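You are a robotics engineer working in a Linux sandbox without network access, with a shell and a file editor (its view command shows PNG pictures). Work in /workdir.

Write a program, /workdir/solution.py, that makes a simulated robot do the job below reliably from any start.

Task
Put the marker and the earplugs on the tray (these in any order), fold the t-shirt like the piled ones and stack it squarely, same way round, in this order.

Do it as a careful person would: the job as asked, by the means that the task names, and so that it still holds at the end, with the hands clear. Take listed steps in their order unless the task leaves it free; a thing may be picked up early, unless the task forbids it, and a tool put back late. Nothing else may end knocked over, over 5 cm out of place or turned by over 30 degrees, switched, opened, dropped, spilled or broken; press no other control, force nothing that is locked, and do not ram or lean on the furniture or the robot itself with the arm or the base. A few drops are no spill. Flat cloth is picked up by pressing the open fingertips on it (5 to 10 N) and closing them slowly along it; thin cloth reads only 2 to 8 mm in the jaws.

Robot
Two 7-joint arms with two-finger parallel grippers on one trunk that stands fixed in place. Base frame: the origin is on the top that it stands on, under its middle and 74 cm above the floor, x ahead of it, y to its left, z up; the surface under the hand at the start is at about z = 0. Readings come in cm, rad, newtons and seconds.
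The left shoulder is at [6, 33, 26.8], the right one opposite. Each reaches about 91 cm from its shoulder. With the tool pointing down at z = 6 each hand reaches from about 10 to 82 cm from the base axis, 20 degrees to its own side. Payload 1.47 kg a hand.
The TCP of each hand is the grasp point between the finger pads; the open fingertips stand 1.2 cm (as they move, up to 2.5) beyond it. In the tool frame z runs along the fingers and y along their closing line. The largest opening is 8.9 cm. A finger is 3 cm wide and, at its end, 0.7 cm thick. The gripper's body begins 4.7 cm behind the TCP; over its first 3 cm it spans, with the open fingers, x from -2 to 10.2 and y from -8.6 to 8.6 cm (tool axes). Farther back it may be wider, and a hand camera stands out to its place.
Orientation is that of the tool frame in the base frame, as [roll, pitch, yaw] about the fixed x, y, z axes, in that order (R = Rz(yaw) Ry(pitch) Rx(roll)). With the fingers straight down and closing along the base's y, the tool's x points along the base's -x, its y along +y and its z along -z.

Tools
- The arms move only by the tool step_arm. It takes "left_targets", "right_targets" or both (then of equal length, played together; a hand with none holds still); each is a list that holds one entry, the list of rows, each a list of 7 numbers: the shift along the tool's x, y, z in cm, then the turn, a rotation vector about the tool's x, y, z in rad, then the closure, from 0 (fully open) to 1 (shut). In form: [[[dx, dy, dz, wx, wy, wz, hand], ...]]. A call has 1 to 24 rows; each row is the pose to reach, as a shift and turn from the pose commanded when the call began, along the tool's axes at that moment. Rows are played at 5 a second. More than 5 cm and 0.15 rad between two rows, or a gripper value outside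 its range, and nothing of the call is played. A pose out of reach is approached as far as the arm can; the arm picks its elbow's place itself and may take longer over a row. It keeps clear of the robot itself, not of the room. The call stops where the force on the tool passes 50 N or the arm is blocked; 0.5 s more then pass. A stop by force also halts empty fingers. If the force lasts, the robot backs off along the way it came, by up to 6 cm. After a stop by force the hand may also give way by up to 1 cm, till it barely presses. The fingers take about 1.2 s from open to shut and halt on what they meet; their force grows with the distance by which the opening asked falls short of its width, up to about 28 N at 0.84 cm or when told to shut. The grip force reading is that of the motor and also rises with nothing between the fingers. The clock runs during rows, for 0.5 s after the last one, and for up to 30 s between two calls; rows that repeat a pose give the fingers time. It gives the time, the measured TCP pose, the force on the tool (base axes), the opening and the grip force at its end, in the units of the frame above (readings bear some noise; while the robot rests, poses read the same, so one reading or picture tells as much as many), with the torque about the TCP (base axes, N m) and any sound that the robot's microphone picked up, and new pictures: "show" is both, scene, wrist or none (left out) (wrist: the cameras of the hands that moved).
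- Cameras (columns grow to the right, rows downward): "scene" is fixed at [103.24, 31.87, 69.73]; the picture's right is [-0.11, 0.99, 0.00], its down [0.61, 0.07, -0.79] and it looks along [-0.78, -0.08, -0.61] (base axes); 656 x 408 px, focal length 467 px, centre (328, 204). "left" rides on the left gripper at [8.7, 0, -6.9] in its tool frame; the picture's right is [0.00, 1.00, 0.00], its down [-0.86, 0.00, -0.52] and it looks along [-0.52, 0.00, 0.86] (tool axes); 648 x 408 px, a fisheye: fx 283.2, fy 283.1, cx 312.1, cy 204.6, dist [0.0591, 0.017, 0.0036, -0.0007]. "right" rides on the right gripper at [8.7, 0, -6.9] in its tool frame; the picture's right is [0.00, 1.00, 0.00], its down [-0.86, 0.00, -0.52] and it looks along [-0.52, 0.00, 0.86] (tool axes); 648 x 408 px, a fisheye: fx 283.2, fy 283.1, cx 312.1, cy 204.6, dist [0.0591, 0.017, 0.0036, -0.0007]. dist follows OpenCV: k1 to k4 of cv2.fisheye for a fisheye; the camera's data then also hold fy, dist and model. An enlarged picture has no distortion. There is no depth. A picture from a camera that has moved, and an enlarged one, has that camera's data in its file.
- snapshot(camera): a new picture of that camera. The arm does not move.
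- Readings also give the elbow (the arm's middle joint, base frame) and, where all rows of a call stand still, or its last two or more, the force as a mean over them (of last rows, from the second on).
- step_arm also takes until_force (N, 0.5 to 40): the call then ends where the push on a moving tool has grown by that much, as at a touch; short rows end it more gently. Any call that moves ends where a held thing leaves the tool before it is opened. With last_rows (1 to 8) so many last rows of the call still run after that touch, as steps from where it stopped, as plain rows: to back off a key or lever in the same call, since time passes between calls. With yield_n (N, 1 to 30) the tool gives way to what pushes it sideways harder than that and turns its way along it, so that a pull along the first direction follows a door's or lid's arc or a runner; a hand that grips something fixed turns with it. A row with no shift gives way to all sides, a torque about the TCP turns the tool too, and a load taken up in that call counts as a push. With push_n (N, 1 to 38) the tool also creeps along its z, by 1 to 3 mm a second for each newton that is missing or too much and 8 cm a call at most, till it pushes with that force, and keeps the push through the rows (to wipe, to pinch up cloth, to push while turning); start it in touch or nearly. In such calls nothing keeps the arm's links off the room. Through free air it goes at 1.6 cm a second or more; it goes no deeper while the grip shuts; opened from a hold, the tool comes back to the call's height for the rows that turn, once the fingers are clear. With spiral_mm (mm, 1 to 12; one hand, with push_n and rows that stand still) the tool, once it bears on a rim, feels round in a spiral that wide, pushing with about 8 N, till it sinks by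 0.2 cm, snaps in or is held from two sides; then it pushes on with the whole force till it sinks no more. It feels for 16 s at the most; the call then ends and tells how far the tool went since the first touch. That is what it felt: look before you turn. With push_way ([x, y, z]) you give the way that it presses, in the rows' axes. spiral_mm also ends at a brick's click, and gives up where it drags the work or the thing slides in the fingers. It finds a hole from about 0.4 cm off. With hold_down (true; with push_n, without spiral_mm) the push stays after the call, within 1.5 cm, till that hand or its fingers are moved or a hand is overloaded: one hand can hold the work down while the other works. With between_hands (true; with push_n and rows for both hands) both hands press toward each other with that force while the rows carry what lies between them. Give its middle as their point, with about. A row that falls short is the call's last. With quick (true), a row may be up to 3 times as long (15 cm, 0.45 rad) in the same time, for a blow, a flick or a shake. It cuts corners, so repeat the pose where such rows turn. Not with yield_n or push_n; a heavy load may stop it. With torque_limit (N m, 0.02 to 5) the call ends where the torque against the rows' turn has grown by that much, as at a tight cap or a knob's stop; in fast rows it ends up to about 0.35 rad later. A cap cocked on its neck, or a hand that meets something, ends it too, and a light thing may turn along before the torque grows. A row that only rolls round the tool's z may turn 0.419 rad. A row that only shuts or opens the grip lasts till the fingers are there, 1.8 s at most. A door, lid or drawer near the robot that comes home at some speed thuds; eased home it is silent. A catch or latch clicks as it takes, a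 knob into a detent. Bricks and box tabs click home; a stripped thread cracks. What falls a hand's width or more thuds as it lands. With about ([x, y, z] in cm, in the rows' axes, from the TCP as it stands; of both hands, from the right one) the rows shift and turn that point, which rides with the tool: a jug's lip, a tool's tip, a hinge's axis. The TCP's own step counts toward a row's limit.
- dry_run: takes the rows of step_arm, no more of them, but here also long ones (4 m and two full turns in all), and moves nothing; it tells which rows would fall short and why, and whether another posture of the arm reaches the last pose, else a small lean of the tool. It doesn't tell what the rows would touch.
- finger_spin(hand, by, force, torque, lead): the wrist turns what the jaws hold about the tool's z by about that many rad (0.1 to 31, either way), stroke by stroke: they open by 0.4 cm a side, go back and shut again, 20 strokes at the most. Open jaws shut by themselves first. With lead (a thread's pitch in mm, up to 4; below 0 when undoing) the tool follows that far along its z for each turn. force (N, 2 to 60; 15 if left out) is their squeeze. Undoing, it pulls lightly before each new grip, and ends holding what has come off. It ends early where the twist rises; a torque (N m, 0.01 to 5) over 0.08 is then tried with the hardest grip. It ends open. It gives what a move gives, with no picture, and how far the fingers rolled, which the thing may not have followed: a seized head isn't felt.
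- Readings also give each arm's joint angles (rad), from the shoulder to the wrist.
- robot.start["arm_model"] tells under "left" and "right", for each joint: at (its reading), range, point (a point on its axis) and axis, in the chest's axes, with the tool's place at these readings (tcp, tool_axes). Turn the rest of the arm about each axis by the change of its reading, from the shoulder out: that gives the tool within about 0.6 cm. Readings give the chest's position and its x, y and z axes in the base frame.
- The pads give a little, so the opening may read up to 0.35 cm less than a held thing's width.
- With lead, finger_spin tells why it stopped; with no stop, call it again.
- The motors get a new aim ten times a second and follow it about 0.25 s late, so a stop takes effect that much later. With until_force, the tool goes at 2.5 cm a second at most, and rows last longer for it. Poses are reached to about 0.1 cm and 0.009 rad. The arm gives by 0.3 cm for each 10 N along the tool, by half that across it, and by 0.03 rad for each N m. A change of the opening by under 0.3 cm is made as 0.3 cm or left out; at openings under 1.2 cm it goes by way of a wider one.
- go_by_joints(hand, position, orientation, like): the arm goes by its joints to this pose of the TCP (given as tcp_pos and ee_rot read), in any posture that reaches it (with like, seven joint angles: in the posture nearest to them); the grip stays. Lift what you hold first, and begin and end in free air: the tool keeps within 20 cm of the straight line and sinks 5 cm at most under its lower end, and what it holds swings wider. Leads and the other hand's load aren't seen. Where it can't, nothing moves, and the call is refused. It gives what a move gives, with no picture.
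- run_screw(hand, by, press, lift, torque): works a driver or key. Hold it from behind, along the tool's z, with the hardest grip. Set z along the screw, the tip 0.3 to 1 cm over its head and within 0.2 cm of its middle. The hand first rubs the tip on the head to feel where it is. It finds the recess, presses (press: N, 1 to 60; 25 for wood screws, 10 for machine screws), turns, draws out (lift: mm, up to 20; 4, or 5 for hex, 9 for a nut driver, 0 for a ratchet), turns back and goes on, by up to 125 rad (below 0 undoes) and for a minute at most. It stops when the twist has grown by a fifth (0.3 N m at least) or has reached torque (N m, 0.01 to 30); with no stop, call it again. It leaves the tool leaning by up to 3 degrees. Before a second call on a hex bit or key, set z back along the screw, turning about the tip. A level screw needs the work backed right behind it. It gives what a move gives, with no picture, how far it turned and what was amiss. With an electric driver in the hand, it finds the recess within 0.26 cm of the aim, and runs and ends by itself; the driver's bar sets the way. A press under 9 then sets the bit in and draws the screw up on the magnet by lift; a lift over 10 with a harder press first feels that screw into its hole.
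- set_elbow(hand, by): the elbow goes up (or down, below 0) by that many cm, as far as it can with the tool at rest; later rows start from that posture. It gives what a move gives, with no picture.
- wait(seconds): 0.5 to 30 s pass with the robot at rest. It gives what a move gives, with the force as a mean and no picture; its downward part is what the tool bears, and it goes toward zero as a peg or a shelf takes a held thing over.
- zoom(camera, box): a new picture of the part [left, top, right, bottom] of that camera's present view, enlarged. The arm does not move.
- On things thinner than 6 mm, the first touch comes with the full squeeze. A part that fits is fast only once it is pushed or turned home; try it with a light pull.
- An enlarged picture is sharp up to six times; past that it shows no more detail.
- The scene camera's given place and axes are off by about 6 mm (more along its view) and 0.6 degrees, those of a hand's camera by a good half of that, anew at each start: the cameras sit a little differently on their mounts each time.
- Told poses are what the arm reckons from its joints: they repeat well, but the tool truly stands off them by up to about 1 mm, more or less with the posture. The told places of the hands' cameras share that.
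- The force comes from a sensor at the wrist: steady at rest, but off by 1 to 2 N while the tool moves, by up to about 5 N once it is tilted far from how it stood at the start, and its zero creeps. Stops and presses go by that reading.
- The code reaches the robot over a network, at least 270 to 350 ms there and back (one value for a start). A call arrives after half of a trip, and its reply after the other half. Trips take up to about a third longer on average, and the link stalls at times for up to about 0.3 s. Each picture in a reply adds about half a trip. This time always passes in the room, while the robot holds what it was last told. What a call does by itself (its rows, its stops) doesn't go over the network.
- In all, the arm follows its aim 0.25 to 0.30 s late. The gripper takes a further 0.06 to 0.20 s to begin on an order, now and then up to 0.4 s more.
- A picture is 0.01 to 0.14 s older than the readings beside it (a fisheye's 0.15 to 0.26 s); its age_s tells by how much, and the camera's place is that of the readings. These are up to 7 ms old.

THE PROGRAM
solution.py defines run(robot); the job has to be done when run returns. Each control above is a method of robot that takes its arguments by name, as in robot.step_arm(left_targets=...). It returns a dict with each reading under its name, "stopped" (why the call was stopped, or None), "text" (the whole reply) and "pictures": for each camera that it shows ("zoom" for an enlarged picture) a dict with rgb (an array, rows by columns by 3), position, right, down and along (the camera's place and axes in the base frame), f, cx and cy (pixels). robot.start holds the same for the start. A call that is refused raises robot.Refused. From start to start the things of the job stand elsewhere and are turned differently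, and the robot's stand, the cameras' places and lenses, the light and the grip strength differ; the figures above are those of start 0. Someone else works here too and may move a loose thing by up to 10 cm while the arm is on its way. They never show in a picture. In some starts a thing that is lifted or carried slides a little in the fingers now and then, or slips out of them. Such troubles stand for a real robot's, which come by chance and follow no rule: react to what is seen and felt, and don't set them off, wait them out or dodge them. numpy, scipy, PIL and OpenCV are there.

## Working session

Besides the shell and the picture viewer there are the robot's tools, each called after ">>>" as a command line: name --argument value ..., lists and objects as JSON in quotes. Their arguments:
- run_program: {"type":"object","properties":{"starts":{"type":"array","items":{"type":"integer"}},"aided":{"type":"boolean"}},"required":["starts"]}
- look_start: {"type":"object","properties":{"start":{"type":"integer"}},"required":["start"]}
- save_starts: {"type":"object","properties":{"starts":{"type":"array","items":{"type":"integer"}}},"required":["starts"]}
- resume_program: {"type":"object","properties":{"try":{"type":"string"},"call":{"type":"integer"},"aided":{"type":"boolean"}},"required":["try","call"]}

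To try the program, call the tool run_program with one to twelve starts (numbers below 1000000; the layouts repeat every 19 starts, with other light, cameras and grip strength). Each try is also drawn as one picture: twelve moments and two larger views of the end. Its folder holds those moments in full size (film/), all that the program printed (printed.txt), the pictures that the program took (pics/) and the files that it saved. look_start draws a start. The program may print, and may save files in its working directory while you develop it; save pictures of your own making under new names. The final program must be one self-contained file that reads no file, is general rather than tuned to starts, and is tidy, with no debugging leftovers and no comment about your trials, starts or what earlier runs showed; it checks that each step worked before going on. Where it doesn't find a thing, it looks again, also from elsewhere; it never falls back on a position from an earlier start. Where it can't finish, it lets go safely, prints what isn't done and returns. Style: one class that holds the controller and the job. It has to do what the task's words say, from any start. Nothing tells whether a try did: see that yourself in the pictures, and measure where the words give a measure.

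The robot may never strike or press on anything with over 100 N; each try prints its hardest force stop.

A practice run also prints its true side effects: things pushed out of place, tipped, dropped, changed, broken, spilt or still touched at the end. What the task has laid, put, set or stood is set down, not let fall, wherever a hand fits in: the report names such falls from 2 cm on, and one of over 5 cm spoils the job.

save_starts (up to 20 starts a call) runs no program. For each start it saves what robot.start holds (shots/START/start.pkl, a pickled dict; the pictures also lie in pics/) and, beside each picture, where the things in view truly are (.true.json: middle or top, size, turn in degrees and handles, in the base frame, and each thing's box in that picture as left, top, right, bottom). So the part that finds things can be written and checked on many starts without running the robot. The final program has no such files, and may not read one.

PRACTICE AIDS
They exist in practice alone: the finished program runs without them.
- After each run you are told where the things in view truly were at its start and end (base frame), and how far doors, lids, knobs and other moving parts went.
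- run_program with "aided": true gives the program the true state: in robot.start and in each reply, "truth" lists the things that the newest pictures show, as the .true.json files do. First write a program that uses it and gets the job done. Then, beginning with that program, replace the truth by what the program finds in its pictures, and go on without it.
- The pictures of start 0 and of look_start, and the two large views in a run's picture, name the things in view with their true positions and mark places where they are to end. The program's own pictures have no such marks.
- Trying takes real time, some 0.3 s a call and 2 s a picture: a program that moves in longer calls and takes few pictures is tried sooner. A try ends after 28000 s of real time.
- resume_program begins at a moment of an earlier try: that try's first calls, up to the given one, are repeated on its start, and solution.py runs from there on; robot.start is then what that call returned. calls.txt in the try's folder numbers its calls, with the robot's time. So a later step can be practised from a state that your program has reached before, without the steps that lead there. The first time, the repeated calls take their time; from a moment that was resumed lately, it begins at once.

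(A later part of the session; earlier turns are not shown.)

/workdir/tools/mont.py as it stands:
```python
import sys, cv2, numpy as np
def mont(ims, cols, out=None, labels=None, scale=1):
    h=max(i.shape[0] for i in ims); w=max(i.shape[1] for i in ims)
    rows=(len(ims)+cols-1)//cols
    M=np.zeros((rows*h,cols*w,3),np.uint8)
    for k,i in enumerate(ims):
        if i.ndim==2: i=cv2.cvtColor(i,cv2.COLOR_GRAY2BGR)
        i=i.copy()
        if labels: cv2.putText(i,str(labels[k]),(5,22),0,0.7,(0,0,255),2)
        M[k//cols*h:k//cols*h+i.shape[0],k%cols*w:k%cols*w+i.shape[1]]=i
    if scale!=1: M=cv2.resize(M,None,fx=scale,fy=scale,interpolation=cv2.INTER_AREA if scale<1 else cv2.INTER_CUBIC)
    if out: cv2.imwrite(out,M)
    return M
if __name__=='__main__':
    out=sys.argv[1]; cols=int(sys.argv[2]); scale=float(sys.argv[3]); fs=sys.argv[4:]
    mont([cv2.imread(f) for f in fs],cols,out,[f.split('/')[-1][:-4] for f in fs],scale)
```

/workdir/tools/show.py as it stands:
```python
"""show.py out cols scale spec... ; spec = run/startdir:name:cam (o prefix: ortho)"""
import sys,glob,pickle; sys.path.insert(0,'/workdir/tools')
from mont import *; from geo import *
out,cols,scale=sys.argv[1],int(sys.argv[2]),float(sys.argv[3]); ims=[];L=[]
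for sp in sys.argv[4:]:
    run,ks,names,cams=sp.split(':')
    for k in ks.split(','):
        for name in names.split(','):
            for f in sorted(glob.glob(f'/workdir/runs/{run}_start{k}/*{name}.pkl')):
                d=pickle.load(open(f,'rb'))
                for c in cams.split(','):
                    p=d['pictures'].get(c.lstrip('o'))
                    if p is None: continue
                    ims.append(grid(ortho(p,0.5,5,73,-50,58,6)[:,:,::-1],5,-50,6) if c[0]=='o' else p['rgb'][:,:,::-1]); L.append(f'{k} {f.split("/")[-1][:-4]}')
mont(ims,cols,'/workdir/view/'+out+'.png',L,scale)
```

View /workdir/view/d.png

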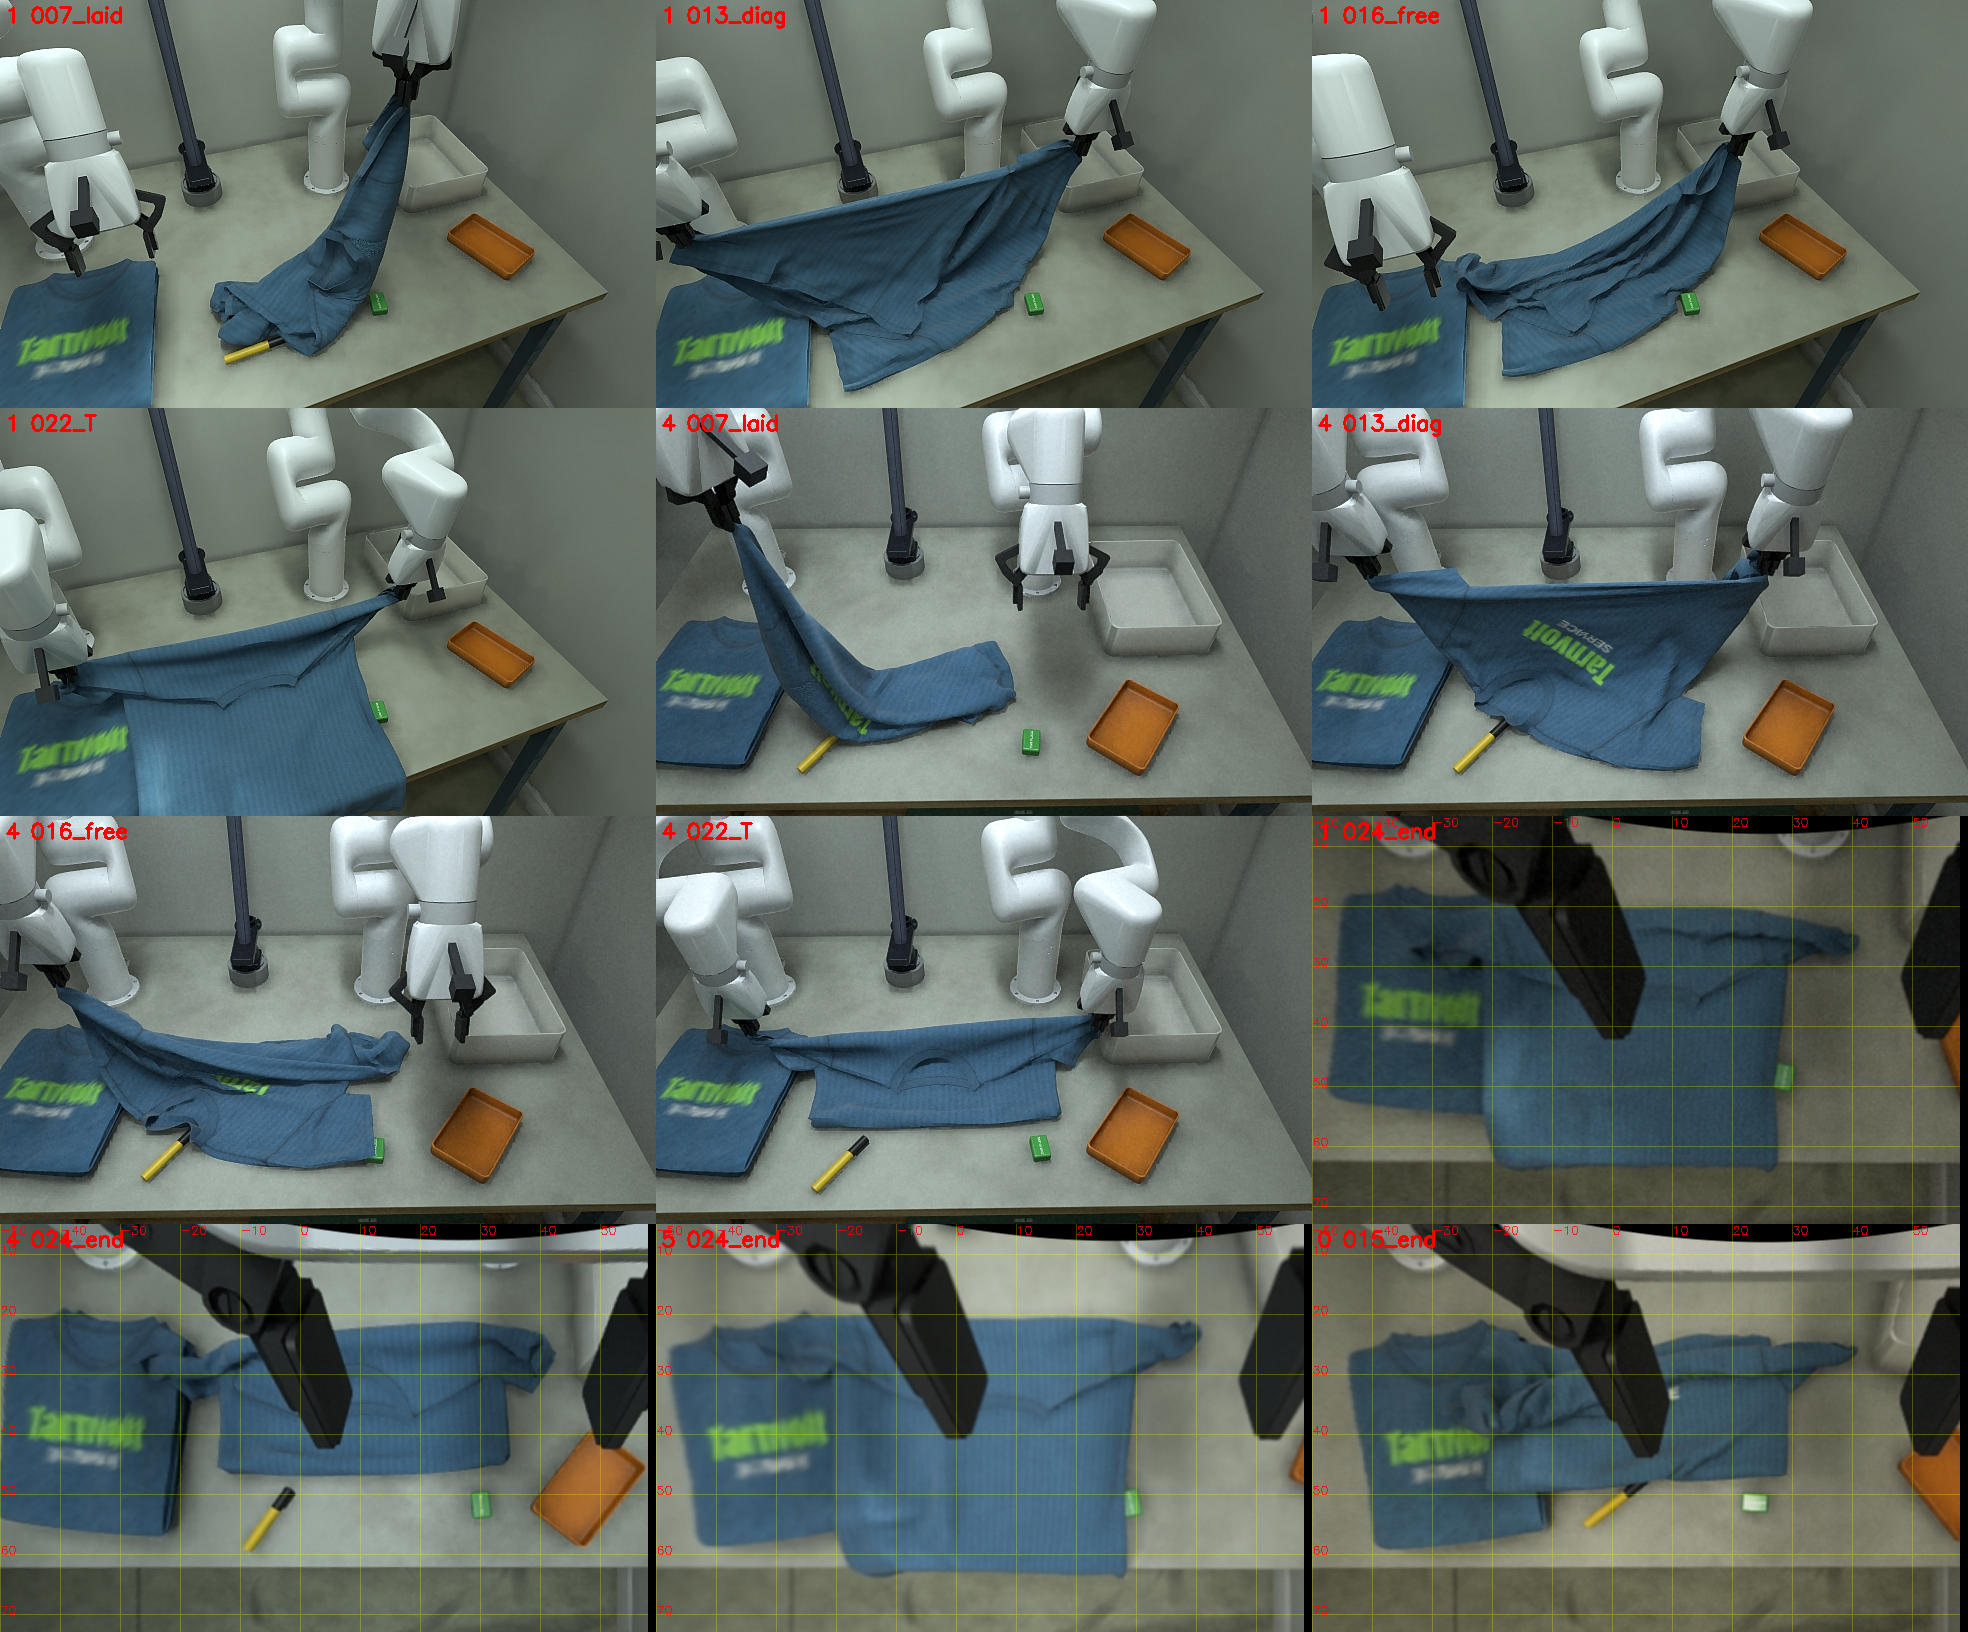

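```bash
cd /workdir; for k in 3 7 8 9; do echo == $k; grep -v 'ready\|t: ' runs/005_start$k/log.txt | sed 's/stopped in row//; s/the force on the tool changed.*/F/; s/F [-0-9. ]*|R/|R/' | cut -c1-135 | grep -v 'down\|free\|end ' ; done | head -75; python3 tools/show.py d 4 0.75 005:3,7,8:laid,diag:scene 005:9:laid,_T:scene 005:5:laid:scene
```

```text
== 3
#3 t=8.0/82 closed 0 |L 30.1 10.5 10.0 w0.48 |R 48.1 -24.0 36.0 w8.88 F -0.3 0.1 -0.1 
    hang H,S [[45.3, -12.4, 68.3], [47.6, -3.6, 58.6], [43.8, 3.5, 48.9], [38.7, -9.8, 61.5]] N [41.0, -5.1, 60.2] 0.08
#4 t=12.5/168 hang |L 40.1 -0.0 91.9 w0.44 |R 46.0 -30.0 30.1 w8.88 F 0.1 -0.3 0.0 
    laid H,S [[47.5, 11.5, 0.2], [40.9, 6.5, 1.0], [32.3, 6.7, 0.1], [41.8, -2.9, 0.1]] N [36.7, 1.3, 1.0] 0.19
#6 t=18.0/246 laid 2 43.1 |L 45.0 30.0 13.0 w0.44 |R 44.0 -14.0 28.1 w8.88 F -0.8 0.8 -0.5 
#9 t=23.5/353 closed 0 |L 45.0 30.0 13.0 w0.44 |R 33.3 8.4 4.0 w0.64 F 0.2 -1.4 6.6 
    hang H,S [[46.9, 16.1, 47.3], [33.1, 18.4, 34.5], [38.4, 18.4, 62.2], [41.9, 14.5, 79.8]] N [38.8, 17.8, 80.7] 0.07
#12 t=33.4/583 hang |L 45.9 44.0 29.9 w5.28 |R 36.8 15.9 89.7 w0.36 F -3.4 1.1 2.1 
    laid H,S [[43.1, 14.2, 0.1], [32.2, 11.9, 0.6], [37.7, -9.8, 1.5], [47.8, -16.7, 8.7]] N [44.8, -15.7, 9.1] 0.22
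#14 t=39.0/659 laid 1 55.5 |L 43.9 30.0 27.9 w8.88 |R 45.1 -14.3 25.2 w0.36 F -0.3 0.1 -0.8 
#17 t=48.6/792 closed 0 |L 33.3 10.7 3.4 w0.44 |R 45.1 -14.3 25.3 w0.36 F -0.1 0.1 -0.8 
#18 t=51.8/843 spread |L 49.2 38.4 56.2 w0.0 |R 51.1 -25.4 56.2 w0.32 F -0.8 0.7 -1.1  11 (left hand): the held thing left the tool; th
#19 t=56.2/888 taut |L 49.1 47.4 56.1 w0.0 |R 51.1 -34.4 56.2 w0.32 F -0.6 0.5 -1.7 
    taut H,S [[58.8, -36.3, 4.6], [57.5, -16.9, 1.0], [53.4, -31.9, 22.6], [50.2, -38.8, 41.4]] N [49.5, -40.1, 39.2] 0.1
    diag H,S [[59.1, -35.9, 0.1], [57.7, -17.0, 0.7], [44.2, -22.7, 4.0], [33.2, -35.0, 12.1]] N [32.6, -36.8, 9.3] 0.19
#20 t=59.1/921 diag 1 |L 33.9 45.4 28.0 w0.0 |R 34.0 -32.4 28.0 w0.32 F 0.0 -0.7 -0.5 
#26 t=72.9/1037 closed 0 |L 34.0 45.3 28.0 w0.0 |R 56.1 -17.2 3.3 w0.24 F 0.1 -0.2 2.7 
#27 t=76.9/1075 spread |L 51.9 39.1 69.9 w0.0 |R 52.1 -23.5 69.7 w0.24 F -2.0 1.2 -1.2 
#28 t=82.2/1113 taut |L 51.9 48.0 70.0 w0.0 |R 51.9 -32.5 69.9 w0.24 F -1.9 1.5 -1.2 
    taut H,S [[60.4, -32.5, 38.0], [56.4, -28.1, 57.1], [60.6, -26.5, 11.9], [44.3, -21.7, 3.8]] N [51.3, -22.9, 3.0] 0.1
#29 t=87.4/1167 T |L 30.1 47.0 16.0 w0.0 |R 30.0 -31.3 15.8 w0.24 F 1.7 0.0 -0.5 
    T H,S [[60.5, -25.5, 1.5], [40.5, -28.8, 7.6], [68.3, -25.1, -18.7], [55.5, -31.7, -32.7]] N [67.1, -31.3, -34.5] 0.14
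== 7
#3 t=15.1/220 closed 1 |L 30.1 15.6 10.1 w0.58 |R 48.0 -24.0 36.0 w8.89 F -0.1 0.4 0.2 
    hang H,S [[51.1, -0.7, 66.1], [42.6, 4.8, 60.1], [37.7, -2.7, 51.2], [50.0, -6.4, 58.9]] N [38.3, -10.7, 61.9] 0.09
#4 t=19.6/293 hang |L 39.9 -0.0 92.0 w0.5 |R 46.0 -30.0 29.9 w8.89 F 0.0 0.0 0.0 
    laid H,S [[40.3, 9.8, 0.1], [31.8, 8.7, 0.1], [35.0, -0.6, 0.1], [46.1, 7.3, 0.1]] N [38.0, -2.3, 2.9] 0.2
#6 t=25.9/395 laid 2 40.8 |L 45.1 30.0 10.8 w0.47 |R 43.9 -14.0 27.9 w8.89 F -0.1 0.0 0.2 
#9 t=33.4/534 closed 1 |L 45.1 30.0 10.8 w0.47 |R 35.7 1.0 3.4 w1.08 F -0.8 0.3 5.9 
    hang H,S [[40.4, 24.6, 33.8], [32.9, 15.2, 50.3], [37.7, 18.9, 89.4], [37.1, 20.7, 61.4]] N [38.3, 16.5, 88.3] 0.07
#12 t=42.9/749 hang |L 45.9 44.0 29.9 w5.36 |R 36.1 16.2 89.8 w1.01 F -0.6 -0.8 -1.4 
    laid H,S [[37.4, 21.1, 0.1], [39.3, 11.5, 0.1], [44.1, -15.1, 23.3], [40.4, 9.5, 2.1]] N [45.8, -17.1, 21.4] 0.21
#14 t=49.5/843 laid 0 56.2 |L 44.0 30.0 28.0 w8.86 |R 44.9 -14.0 26.1 w0.97 F -0.3 0.3 -0.4 
#17 t=57.0/935 closed 1 |L 38.0 19.6 3.6 w0.58 |R 44.9 -14.0 26.1 w0.97 F -0.4 0.0 -0.7 
#18 t=60.4/995 spread |L 51.7 43.3 61.9 w0.47 |R 52.0 -27.0 62.0 w0.04 F -0.3 -0.2 0.3  12 (right hand): the held thing left the tool; 
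#19 t=65.7/1061 taut |L 51.8 52.3 61.9 w0.47 |R 52.0 -36.1 62.0 w0.04 F -0.3 -0.3 0.1 
    taut H,S [[51.7, 54.1, 47.7], [56.7, 56.3, 24.6], [59.8, 47.3, 1.8], [55.7, 59.6, 20.3]] N [55.9, 56.8, 9.2] 0.08
    diag H,S [[31.4, 48.7, 14.2], [52.0, 48.3, 5.4], [60.0, 46.8, 0.1], [55.8, 56.0, 4.4]] N [55.4, 56.4, 3.6] 0.16
#20 t=68.7/1094 diag 2 |L 33.9 50.3 28.0 w0.47 |R 33.9 -34.1 27.9 w0.04 F -0.2 -0.2 0.4 
#26 t=82.9/1220 closed 1 |L 58.6 46.5 4.0 w0.61 |R 34.0 -34.1 28.0 w0.04 F -0.1 -0.3 0.1 
#27 t=86.9/1261 spread |L 51.7 39.4 69.8 w0.47 |R 52.0 -23.2 70.0 w0.04 F -0.4 -0.2 0.0 
#28 t=92.2/1295 taut |L 51.7 48.4 69.8 w0.47 |R 51.9 -32.2 70.0 w0.04 F -0.3 -0.1 0.1 
    taut H,S [[54.0, 48.5, 11.5], [58.7, 39.9, 28.4], [61.4, 44.1, 59.0], [63.9, 55.5, 53.6]] N [63.0, 52.5, 60.1] 0.08
#29 t=97.5/1340 T |L 29.8 47.1 15.9 w0.5 |R 30.0 -31.1 15.9 w0.04 F -0.3 -0.2 -0.1 
    T H,S [[66.3, 52.5, -13.0], [66.9, 48.5, -1.4], [40.5, 51.6, 6.0], [36.5, 55.9, 0.1]] N [34.1, 55.3, 5.1] 0.18
== 8
#3 t=8.8/83 closed 2 |L 48.0 40.0 36.0 w8.89 |R 28.9 18.4 10.1 w0.53 F 0.3 -0.2 0.8 
    hang H,S [[32.3, 20.1, 62.1], [37.3, 22.0, 61.1], [41.0, 17.1, 48.9], [31.2, 23.1, 56.7]] N [48.5, 22.3, 60.4] 0.09
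#4 t=13.1/185 hang |L 46.0 44.0 30.0 w8.89 |R 36.3 15.8 90.1 w0.44 F 3.7 -4.7 -2.8 
    laid H,S [[30.9, 9.5, 1.0], [31.5, 6.2, 0.2], [39.0, 11.7, 0.1], [34.4, 19.0, 0.1]] N [45.4, 14.3, 0.2] 0.19
#6 t=19.3/288 laid 2 41.1 |L 44.0 30.0 28.0 w8.89 |R 45.0 -14.0 11.1 w0.44 F 0.1 0.5 0.1 
#9 t=25.3/417 closed 2 |L 39.6 9.8 4.0 w0.53 |R 45.0 -14.0 11.1 w0.44 F 0.1 0.5 0.0 
    hang H,S [[46.6, -9.0, 51.6], [36.9, -4.0, 43.6], [36.8, -2.5, 81.5], [35.0, -1.7, 84.3]] N [38.9, 1.1, 69.5] 0.09
#12 t=35.5/651 hang |L 40.5 0.3 91.9 w0.4 |R 45.9 -30.0 30.0 w5.37 F 0.2 -0.2 -0.1 
    laid H,S [[44.6, -7.3, 0.6], [34.0, 1.1, 0.1], [37.0, 28.6, 4.6], [36.0, 29.8, 10.1]] N [42.0, 25.7, 0.3] 0.21
#14 t=42.0/729 laid 1 48.4 |L 45.0 30.2 18.2 w0.35 |R 43.9 -14.0 28.0 w8.89 F 0.5 -1.1 -0.6 
#17 t=47.8/797 closed 2 |L 45.0 30.2 18.2 w0.35 |R 34.8 2.5 3.7 w0.15 F 0.5 0.2 2.3 
#18 t=50.9/855 spread |L 50.7 40.9 55.1 w0.35 |R 49.1 -22.1 55.0 w0.0 F 0.2 -0.9 -0.5  11 (right hand): the held thing left the tool; t
#19 t=56.2/902 taut |L 50.6 49.9 55.0 w0.35 |R 49.2 -31.0 55.0 w0.0 F 0.0 -0.8 -0.7 
    taut H,S [[58.6, 45.4, 8.1], [52.7, 46.8, 0.7], [49.6, 47.9, 38.7], [45.3, 46.2, 44.5]] N [45.3, 54.3, 28.6] 0.1
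    diag H,S [[61.1, 44.0, 2.3], [52.5, 47.7, 0.2], [33.5, 43.6, 12.5], [27.4, 43.4, 19.0]] N [28.3, 49.9, 1.0] 0.18
#20 t=60.1/935 diag 1 |L 33.9 48.0 27.9 w0.35 |R 34.0 -29.1 28.0 w0.0 F 0.2 0.0 0.3 
#26 t=72.9/1042 closed 2 |L 51.0 46.8 3.9 w0.55 |R 34.0 -29.1 28.0 w0.0 F 0.3 0.1 0.4 
#27 t=77.0/1087 spread |L 52.0 39.2 69.9 w0.48 |R 52.0 -23.1 70.0 w0.0 F 0.5 -1.9 -1.7 
#28 t=82.4/1129 taut |L 52.1 48.1 69.9 w0.48 |R 52.0 -32.1 69.9 w0.0 F 0.6 -1.9 -1.7 
    taut H,S [[57.9, 42.8, 41.8], [65.1, 45.9, 53.1], [55.2, 46.0, 33.5], [48.6, 43.1, 27.5]] N [62.9, 50.9, 32.4] 0.1
#29 t=88.2/1196 T |L 29.8 47.3 12.0 w0.48 |R 29.9 -30.9 12.0 w0.0 F 0.3 0.1 0.5 
    T H,S [[49.0, 43.5, 0.3], [49.0, 47.1, 4.9], [35.4, 45.9, 0.1], [25.4, 41.1, 0.1]] N [36.5, 50.1, 2.1] 0.14
== 9
#4 t=13.0/131 closed 0 |L 48.0 40.0 36.1 w8.88 |R 20.6 8.2 2.9 w0.44 F 0.3 -0.6 2.8 
    hang H,S [[19.1, 17.4, 1.1], [34.0, 17.8, 0.1], [26.8, 6.4, 6.1], [25.3, 26.6, 0.1]] N [38.1, 13.0, 1.9] 0.15
#5 t=16.4/228 hang |L 46.0 44.0 30.0 w8.88 |R 34.9 15.3 78.2 w0.0 F 0.1 0.5 1.0  13 (right hand): the held thing left the tool; the com
    laid H,S [[19.1, 17.4, 1.1], [34.0, 17.8, 0.1], [26.8, 6.3, 6.1], [25.3, 26.6, 0.1]] N [38.1, 13.0, 1.9] 0.15
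#7 t=22.8/250 laid 1 89.9 |L 44.0 30.0 28.0 w8.88 |R 45.0 -18.9 54.9 w0.0 F 0.4 -0.4 -0.1 
```

View /workdir/view/d.png

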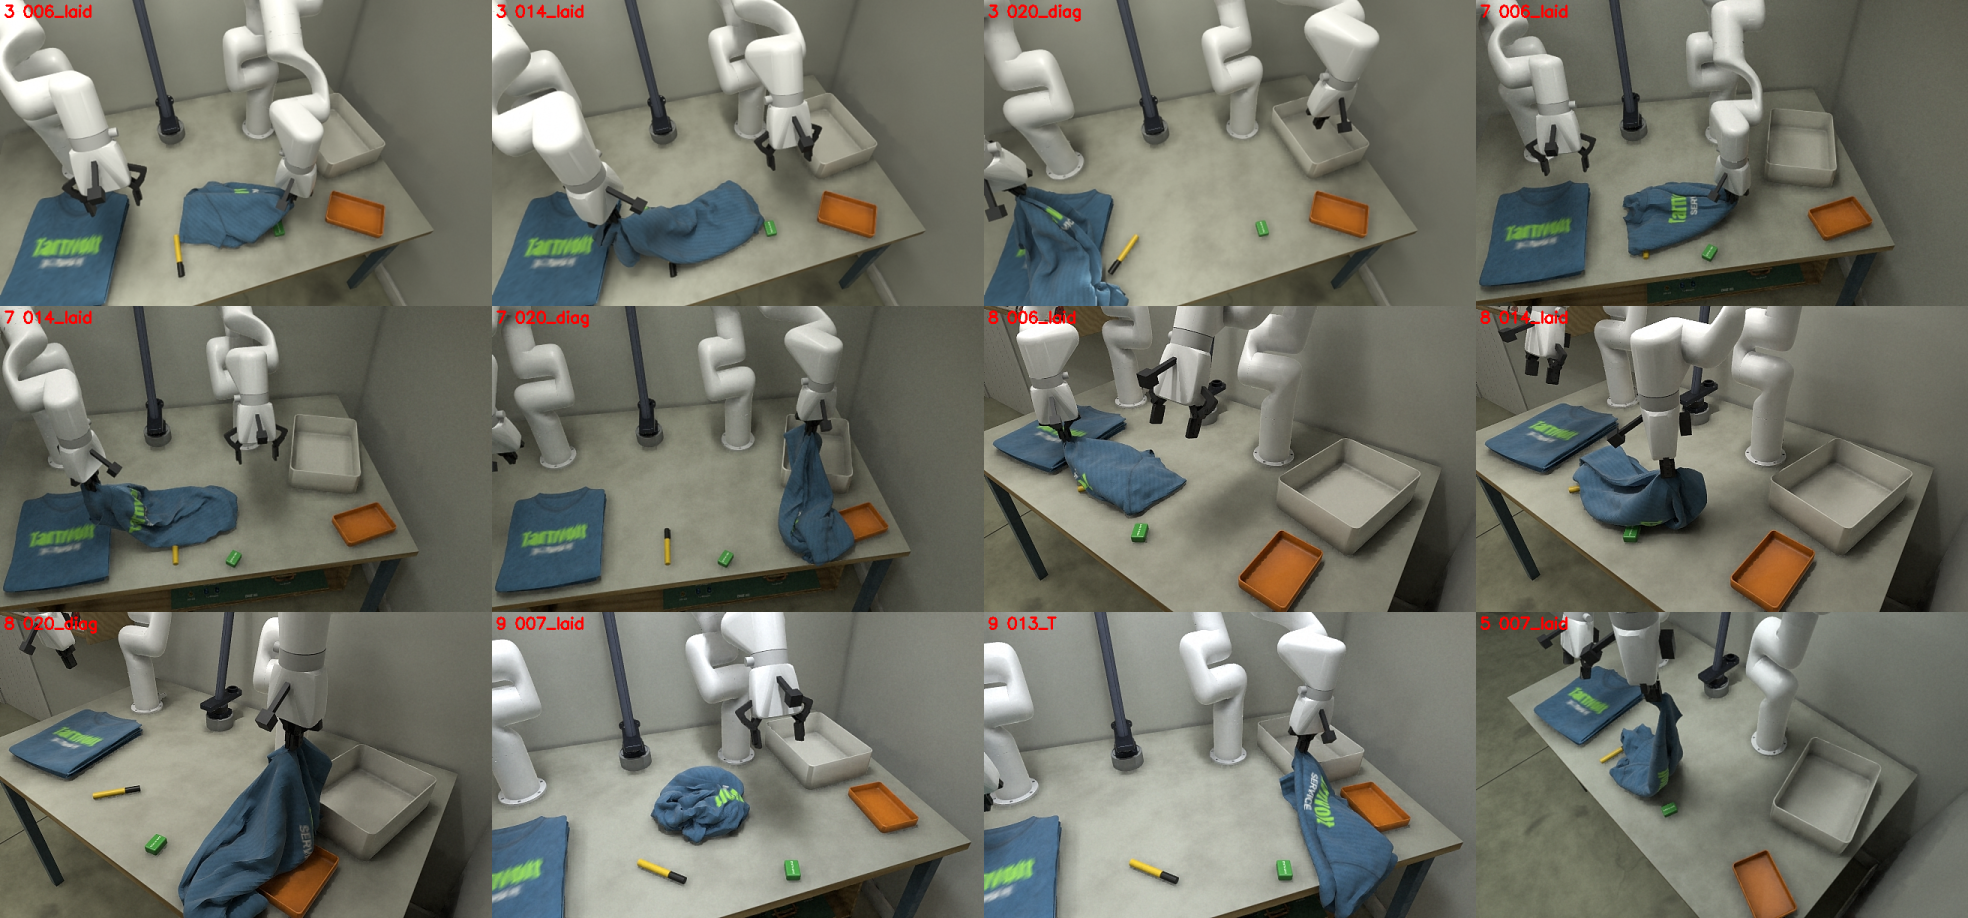

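```bash
cd /workdir; ls; ls runs view tools; cat tools/base.py; cat exp.py
```

```text
exp.py
pics
runs
shots
solution.py
start0
tools
view
runs:
002_start0
003_start0
003_start1
003_start2
003_start3
004_start0
004_start1
004_start2
004_start3
004_start4
004_start5
004_start7
004_start8
005_start0
005_start1
005_start3
005_start4
005_start5
005_start7
005_start8
005_start9

tools:
base.py
check.py
fake.py
geo.py
kin.py
mont.py
show.py

view:
a.png
b.png
c.png
d.png
left0.png
left1.png
right0.png
right1.png
scene0.png
scene1.png
import time, pickle
import numpy as np, cv2
from scipy.spatial.transform import Rotation as Rot

HANDS=('left','right')
SHOULDER={'left':np.array([6.,33.]),'right':np.array([6.,-33.])}
FLIP=Rot.from_euler('x',180,degrees=True)
def other(h): return 'left' if h=='right' else 'right'
def unit(a): return np.array([np.cos(np.radians(a)),np.sin(np.radians(a))])
def angle(v): return float(np.degrees(np.arctan2(v[1],v[0])))
def wrap(a,period=360): return (a+period/2)%period-period/2
def radial(h,p): return angle(np.array(p[:2])-SHOULDER[h])
def pose(p,spin=0,tilt=0,toward=None,grip=0.0):
    """x y z, lean vector (deg), spin (azimuth of the camera side), closure"""
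    return np.array([*p,*(tilt*unit(spin if toward is None else toward)),spin,grip],float)
def rotation(q):
    return Rot.from_rotvec([q[4],-q[3],0],degrees=True)*Rot.from_euler('z',q[5],degrees=True)*FLIP
def closure(w): return 1-w/8.9
def tip(w):
    return 1.2+np.sqrt(5.5**2-(3.55-(8.9-w)/2)**2)-4.2
def alter(q,p=None,d=None,z=None,grip=None):
    q=q.copy()
    if p is not None: q[:len(p)]=p
    if d is not None: q[:3]+=d
    if z is not None: q[2]=z
    if grip is not None: q[6]=grip
    return q

class Base:
    def __init__(s, robot):
        s.r=robot; s.last=robot.start; s.q={}; s.n=0
        for h in HANDS:
            s.q[h]=s.measured(h,0.0 if s.last[h+'_gripper_width']>2.5 else 1.0)
            if s.q[h][6]==0: s.q[h][6]=max(0,closure(s.last[h+'_gripper_width']))
        s.t0=time.time(); s.f=open('log.txt','w')
    def measured(s,h,grip):
        R=Rot.from_euler('xyz',s.last[h+'_ee_rot']); z=R.apply([0,0,1]); p=s.last[h+'_tcp_pos']
        tilt=np.degrees(np.arccos(np.clip(-z[2],-1,1))); t=tilt*unit(angle(z))
        x=(Rot.from_rotvec([t[1],-t[0],0],degrees=True).inv()*R).apply([1,0,0])
        ref=s.q[h][5] if h in s.q else radial(h,p)
        return np.array([*p,*t,ref+wrap(angle(x)-ref),grip])
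    def truth(s,name='t-shirt'):
        for t in s.last.get('truth',[]):
            if name in t['name']: return t
    def log(s,*a):
        L=s.last; f=lambda v:' '.join(f'{x:.1f}' for x in v)
        print(f"#{s.n} t={L['t']:.1f}/{time.time()-s.t0:.0f}",*a,*[f"|{h[0].upper()} {f(L[h+'_tcp_pos'])} w{L[h+'_gripper_width']} F {f(L[h+'_ft_force'])}" for h in HANDS],(L['stopped'] or '')[:90],file=s.f,flush=True)
    def note(s,*a): print('   ',*a,file=s.f,flush=True)
    def joints(s):
        s.note(*[f"{h[0]} {np.round(s.last[h+'_joint angles'],2).tolist()} e{np.round(s.last[h+'_elbow']).tolist()}" for h in HANDS])
    def keep(s,name,pics=None):
        pics=pics or s.last['pictures']
        pickle.dump({'pictures':pics,'truth':s.last.get('truth'),'q':dict(s.q)},open(f'{s.n:03d}_{name}.pkl','wb'))
        t=s.truth()
        if t: s.note(name,'H,S',t['own_corners'],'N',t['neck'],t['lies_open'])
    def play(s,paths,show=None,**kw):
        n=max(len(p) for p in paths.values())
        size=int(np.ceil(n/np.ceil(n/24)))
        for a in range(0,n,size):
            args={}; end={}
            for h,p in paths.items():
                p=(p+[p[-1]]*(n-len(p)))[a:a+size]
                P,R=s.q[h][:3],rotation(s.q[h]).inv()
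                args[h+'_targets']=[[[*map(float,R.apply(q[:3]-P)),*map(float,(R*rotation(q)).as_rotvec()),float(np.clip(q[6],0,1))] for q in p]]
                end[h]=p[-1]
            if show and a+size>=n: args['show']=show
            s.last=s.r.step_arm(**args,**kw); s.n+=1
            short=False
            for h in paths:
                m=s.measured(h,end[h][6])
                off=np.linalg.norm(m[:3]-end[h][:3]); turn=(rotation(m).inv()*rotation(end[h])).magnitude()
                if s.last['stopped'] or off>1.5 or turn>0.1:
                    s.q[h]=m; short=True
                    if not s.last['stopped']: s.note('SHORT',h,round(off,1),round(turn,2),[l for l in s.last['text'].split('\n') if 'short' in l or 'reach' in l]); s.joints()
                else: s.q[h]=end[h].copy()
            if short: return False
        return True
    def move(s,left=None,right=None,step=4.8,turn=0.14,hold=0,show=None,**kw):
        W={h:[s.q[h]]+(list(w) if isinstance(w,list) else [w]) for h,w in (('left',left),('right',right)) if w is not None}
        if step>5 or turn>0.15: kw['quick']=True
        m=max(len(L) for L in W.values())
        for h in W: W[h]+= [W[h][-1]]*(m-len(W[h]))
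        paths={h:[] for h in W}
        for k in range(1,m):
            n=1
            for L in W.values():
                d=L[k]-L[k-1]
                rs=[rotation(L[k-1]+d*f) for f in np.linspace(0,1,9)]
                a=8*max((u.inv()*v).magnitude() for u,v in zip(rs,rs[1:]))
                n=max(n,int(np.ceil(np.linalg.norm(d[:3])/step)),int(np.ceil(a/turn)))
            for h,L in W.items():
                paths[h]+=[L[k-1]+(L[k]-L[k-1])*i/n for i in range(1,n+1)]
        for h in paths: paths[h]+=[paths[h][-1]]*hold
        return s.play(paths,show=show,**kw)
    def one(s,h,*w,**kw): return s.move(**{h:list(w)},**kw)
    def snap(s,c):
        r=s.r.snapshot(camera=c); s.n+=1
        if 'truth' in r: s.last=dict(s.last,truth=r['truth'])
        return r['pictures'][c]
STARTS=[40.65,35.52,34.59,39.58,35.18,38.71,18.65,35.79,32.64,37.16,40.82,34.05,36.38,36.84,35.49,43.43,41.07,36.89,43.66]
def which(robot): return int(np.argmin(np.abs(np.array(STARTS)-robot.start['left_tcp_pos'][0])))
SG={'left':1,'right':-1}
def easy(h,p,spin=None,grip=1.0,want=0.0):
    """pose at p with the least radial lean that leaves the arm comfortable"""
    a=radial(h,p); R=np.linalg.norm(np.array(p[:2])-SHOULDER[h])
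    t=np.arange(-50,116.0); s,c=np.sin(np.radians(t)),np.cos(np.radians(t))
    r=R-24.7*s-7.6*c; z=p[2]-26.8+24.7*c-7.6*s; d=np.hypot(r,z)
    back=np.degrees(np.arctan2(z,r)+np.arccos(np.clip((29.8**2+d*d-35.1**2)/(2*29.8*d),-1,1)))-90
    cost=0.5*((t-want)/30)**2+np.maximum(d-56,0)**2/3+np.maximum(back-18,0)**2/15+np.maximum(20-d,0)**2/3
    return pose(p,a if spin is None else spin,t[cost.argmin()],a,grip)
def glide(b,h,pts,spin=None,grip=None,parts=3):
    q=b.q[h]; out=[]; p0=q[:3]; n=len(pts)*parts; k=0
    s1=q[5] if spin is None else spin
    for p in pts:
        p=np.array(p,float)
        for i in range(1,parts+1):
            k+=1; out.append(easy(h,p0+(p-p0)*i/parts,q[5]+(s1-q[5])*k/n,q[6] if grip is None else grip))
        p0=p
    return out
FAST=dict(step=9,turn=0.3)
MID=dict(step=7,turn=0.3)
def go(b,left=None,right=None,spin={},grip={},parts=2,**kw):
    return b.move(**{h:glide(b,h,p,spin.get(h),grip.get(h),parts) for h,p in (('left',left),('right',right)) if p is not None},**kw)
def shut(b,h,mode):
    q=b.q[h]
    if mode==0: b.one(h,alter(q,grip=1.0)); b.note(b.last['text'][:100].replace('\n',';'), '...',b.last['text'][-300:].replace('\n',';'))
    elif mode==1: b.one(h,*[alter(q,grip=g,d=[0,0,0.02*i]) for i,g in enumerate(np.linspace(q[6],1,6)[1:])],hold=2)
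    else: b.one(h,alter(q,grip=1.0,d=[0,0,0.1]),hold=4)
    b.log('closed',mode)
def pinch(b,h,P,axis,w=4.0,z=None,mode=0):
    r=radial(h,P); spin=r+wrap(axis+90-r,180)
    q=pose([P[0],P[1],16],spin,grip=closure(w))
    b.one(h,q,alter(q,z=3.6 if z is None else z),**FAST)
    if z is None: b.one(h,alter(q,z=2),until_force=5)
    b.log('down')
    shut(b,h,mode)
def top(h,p):
    return pose(p,0,31)
def run(robot):
    b=Base(robot); k=which(robot); mode=k%3
    T=b.truth(); c=np.array(T['centre'])
    A='left' if k in (0,1,3,5,7) else 'right'; B=other(A)
    b.move(left=pose([48,40,36],0,10),right=pose([48,-24,36],0,10),**FAST); b.log('ready')
    if k in (0,1,4,5,6,9):
        P=np.array(T['own_corners'][2]); d=c-P
        pinch(b,A,P+d/np.linalg.norm(d)*0.5,angle(d)+90,mode=mode)
    else:
        pinch(b,A,c,90 if k<7 else 0,w=4,z=10,mode=mode)
    def lowest(h,L=30):
        o=other(h)
        tipp,back=([40,0,92],[45,L,88-L]) if h=='left' else ([36,16,90],[45,16-L,88-L])
        park=[46,44,30] if o=='left' else [46,-30,30]
        first=[*(b.q[h][:2]*0.4+np.array(tipp[:2])*0.6),max(35,b.q[h][2]+10)]
        go(b,**{h:[first,tipp],o:[park,park]},spin={h:radial(h,tipp),o:-SG[o]*30},hold=4,show='both',**MID); b.keep('hang'); b.log('hang')
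        C=np.array(b.truth()['own_corners']); i=C[:,2].argmin(); drop=tipp[2]-C[i,2]
        back[2]=drop-L
        go(b,**{h:[[*tipp[:2],drop-2],back]},**MID); 
        b.one(o,pose([44,tipp[1]+SG[o]*14,28],0,25),show='both',**FAST); b.keep('laid'); b.log('laid',i,drop)
        return i
    def take(h,i):
        T=b.truth(); P=np.array(T['own_corners'][i]); d=np.array(T['centre'])-P; d[2]=0
        pinch(b,h,P+d/np.linalg.norm(d)*1.5,angle(d)+90,mode=mode)
    def spread(z,half,c=8):
        go(b,left=[[*b.q['left'][:2],max(25,b.q['left'][2])],[52,c+half,z]],right=[[*b.q['right'][:2],max(25,b.q['right'][2])],[52,c-half,z]],spin={'left':0,'right':0},**MID); b.log('spread')
        b.move(left=alter(b.q['left'],d=[0,9,0]),right=alter(b.q['right'],d=[0,-9,0]),step=1,until_force=2.5,show='both'); b.log('taut'); b.keep('taut')
    if k in (0,9):
        lowest(A,35); take(B,3)
    else:
        i=lowest(A); take(B,i)
        if k not in (1,4,5,6):
            go(b,**{A:[[45,22 if A=='left' else -2,35]]},**MID); b.one(A,alter(b.q[A],grip=0.4),hold=3); A,B=B,A
            i=lowest(A); take(B,i)
        spread(62,35)
        C=np.array(b.truth()['own_corners']); j=C[:,2].argmin()
        yl,yr=b.q['left'][1]-2,b.q['right'][1]+2
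        go(b,left=[[54,yl,52],[34,yl,28]],right=[[54,yr,52],[34,yr,28]],show='both',**MID); b.keep('diag'); b.log('diag',j)
        y=b.truth()['own_corners'][j][1]; h='left' if yl-y<y-yr else 'right'
        go(b,**{h:[[30,12+SG[h]*20,18]]},**MID); b.one(h,alter(b.q[h],grip=0.4),hold=3)
        b.one(h,pose([50,y+SG[h]*8,30],0,25,grip=0.4),show='both',**FAST); b.keep('free')
        take(h,j)
    spread(70,31)
    yl,yr=b.q['left'][1]-1,b.q['right'][1]+1
    pts=[[72,58],[68,25],[30,16]] if k%2 else [[40,66],[30,56],[56,26],[30,12]]
    go(b,left=[[x,yl,z] for x,z in pts],right=[[x,yr,z] for x,z in pts],show='both',**MID); b.log('T'); b.keep('T')
    b.move(left=[alter(b.q['left'],d=[0,-5,-4]),alter(b.q['left'],d=[0,-5,-4],grip=0.4)],right=[alter(b.q['right'],d=[0,3,-4]),alter(b.q['right'],d=[0,3,-4],grip=0.4)],hold=3)
    b.move(left=pose([50,26,45],0,31),right=pose([50,-10,45],0,31),show='both',**FAST); b.keep('end'); b.log('end')
```

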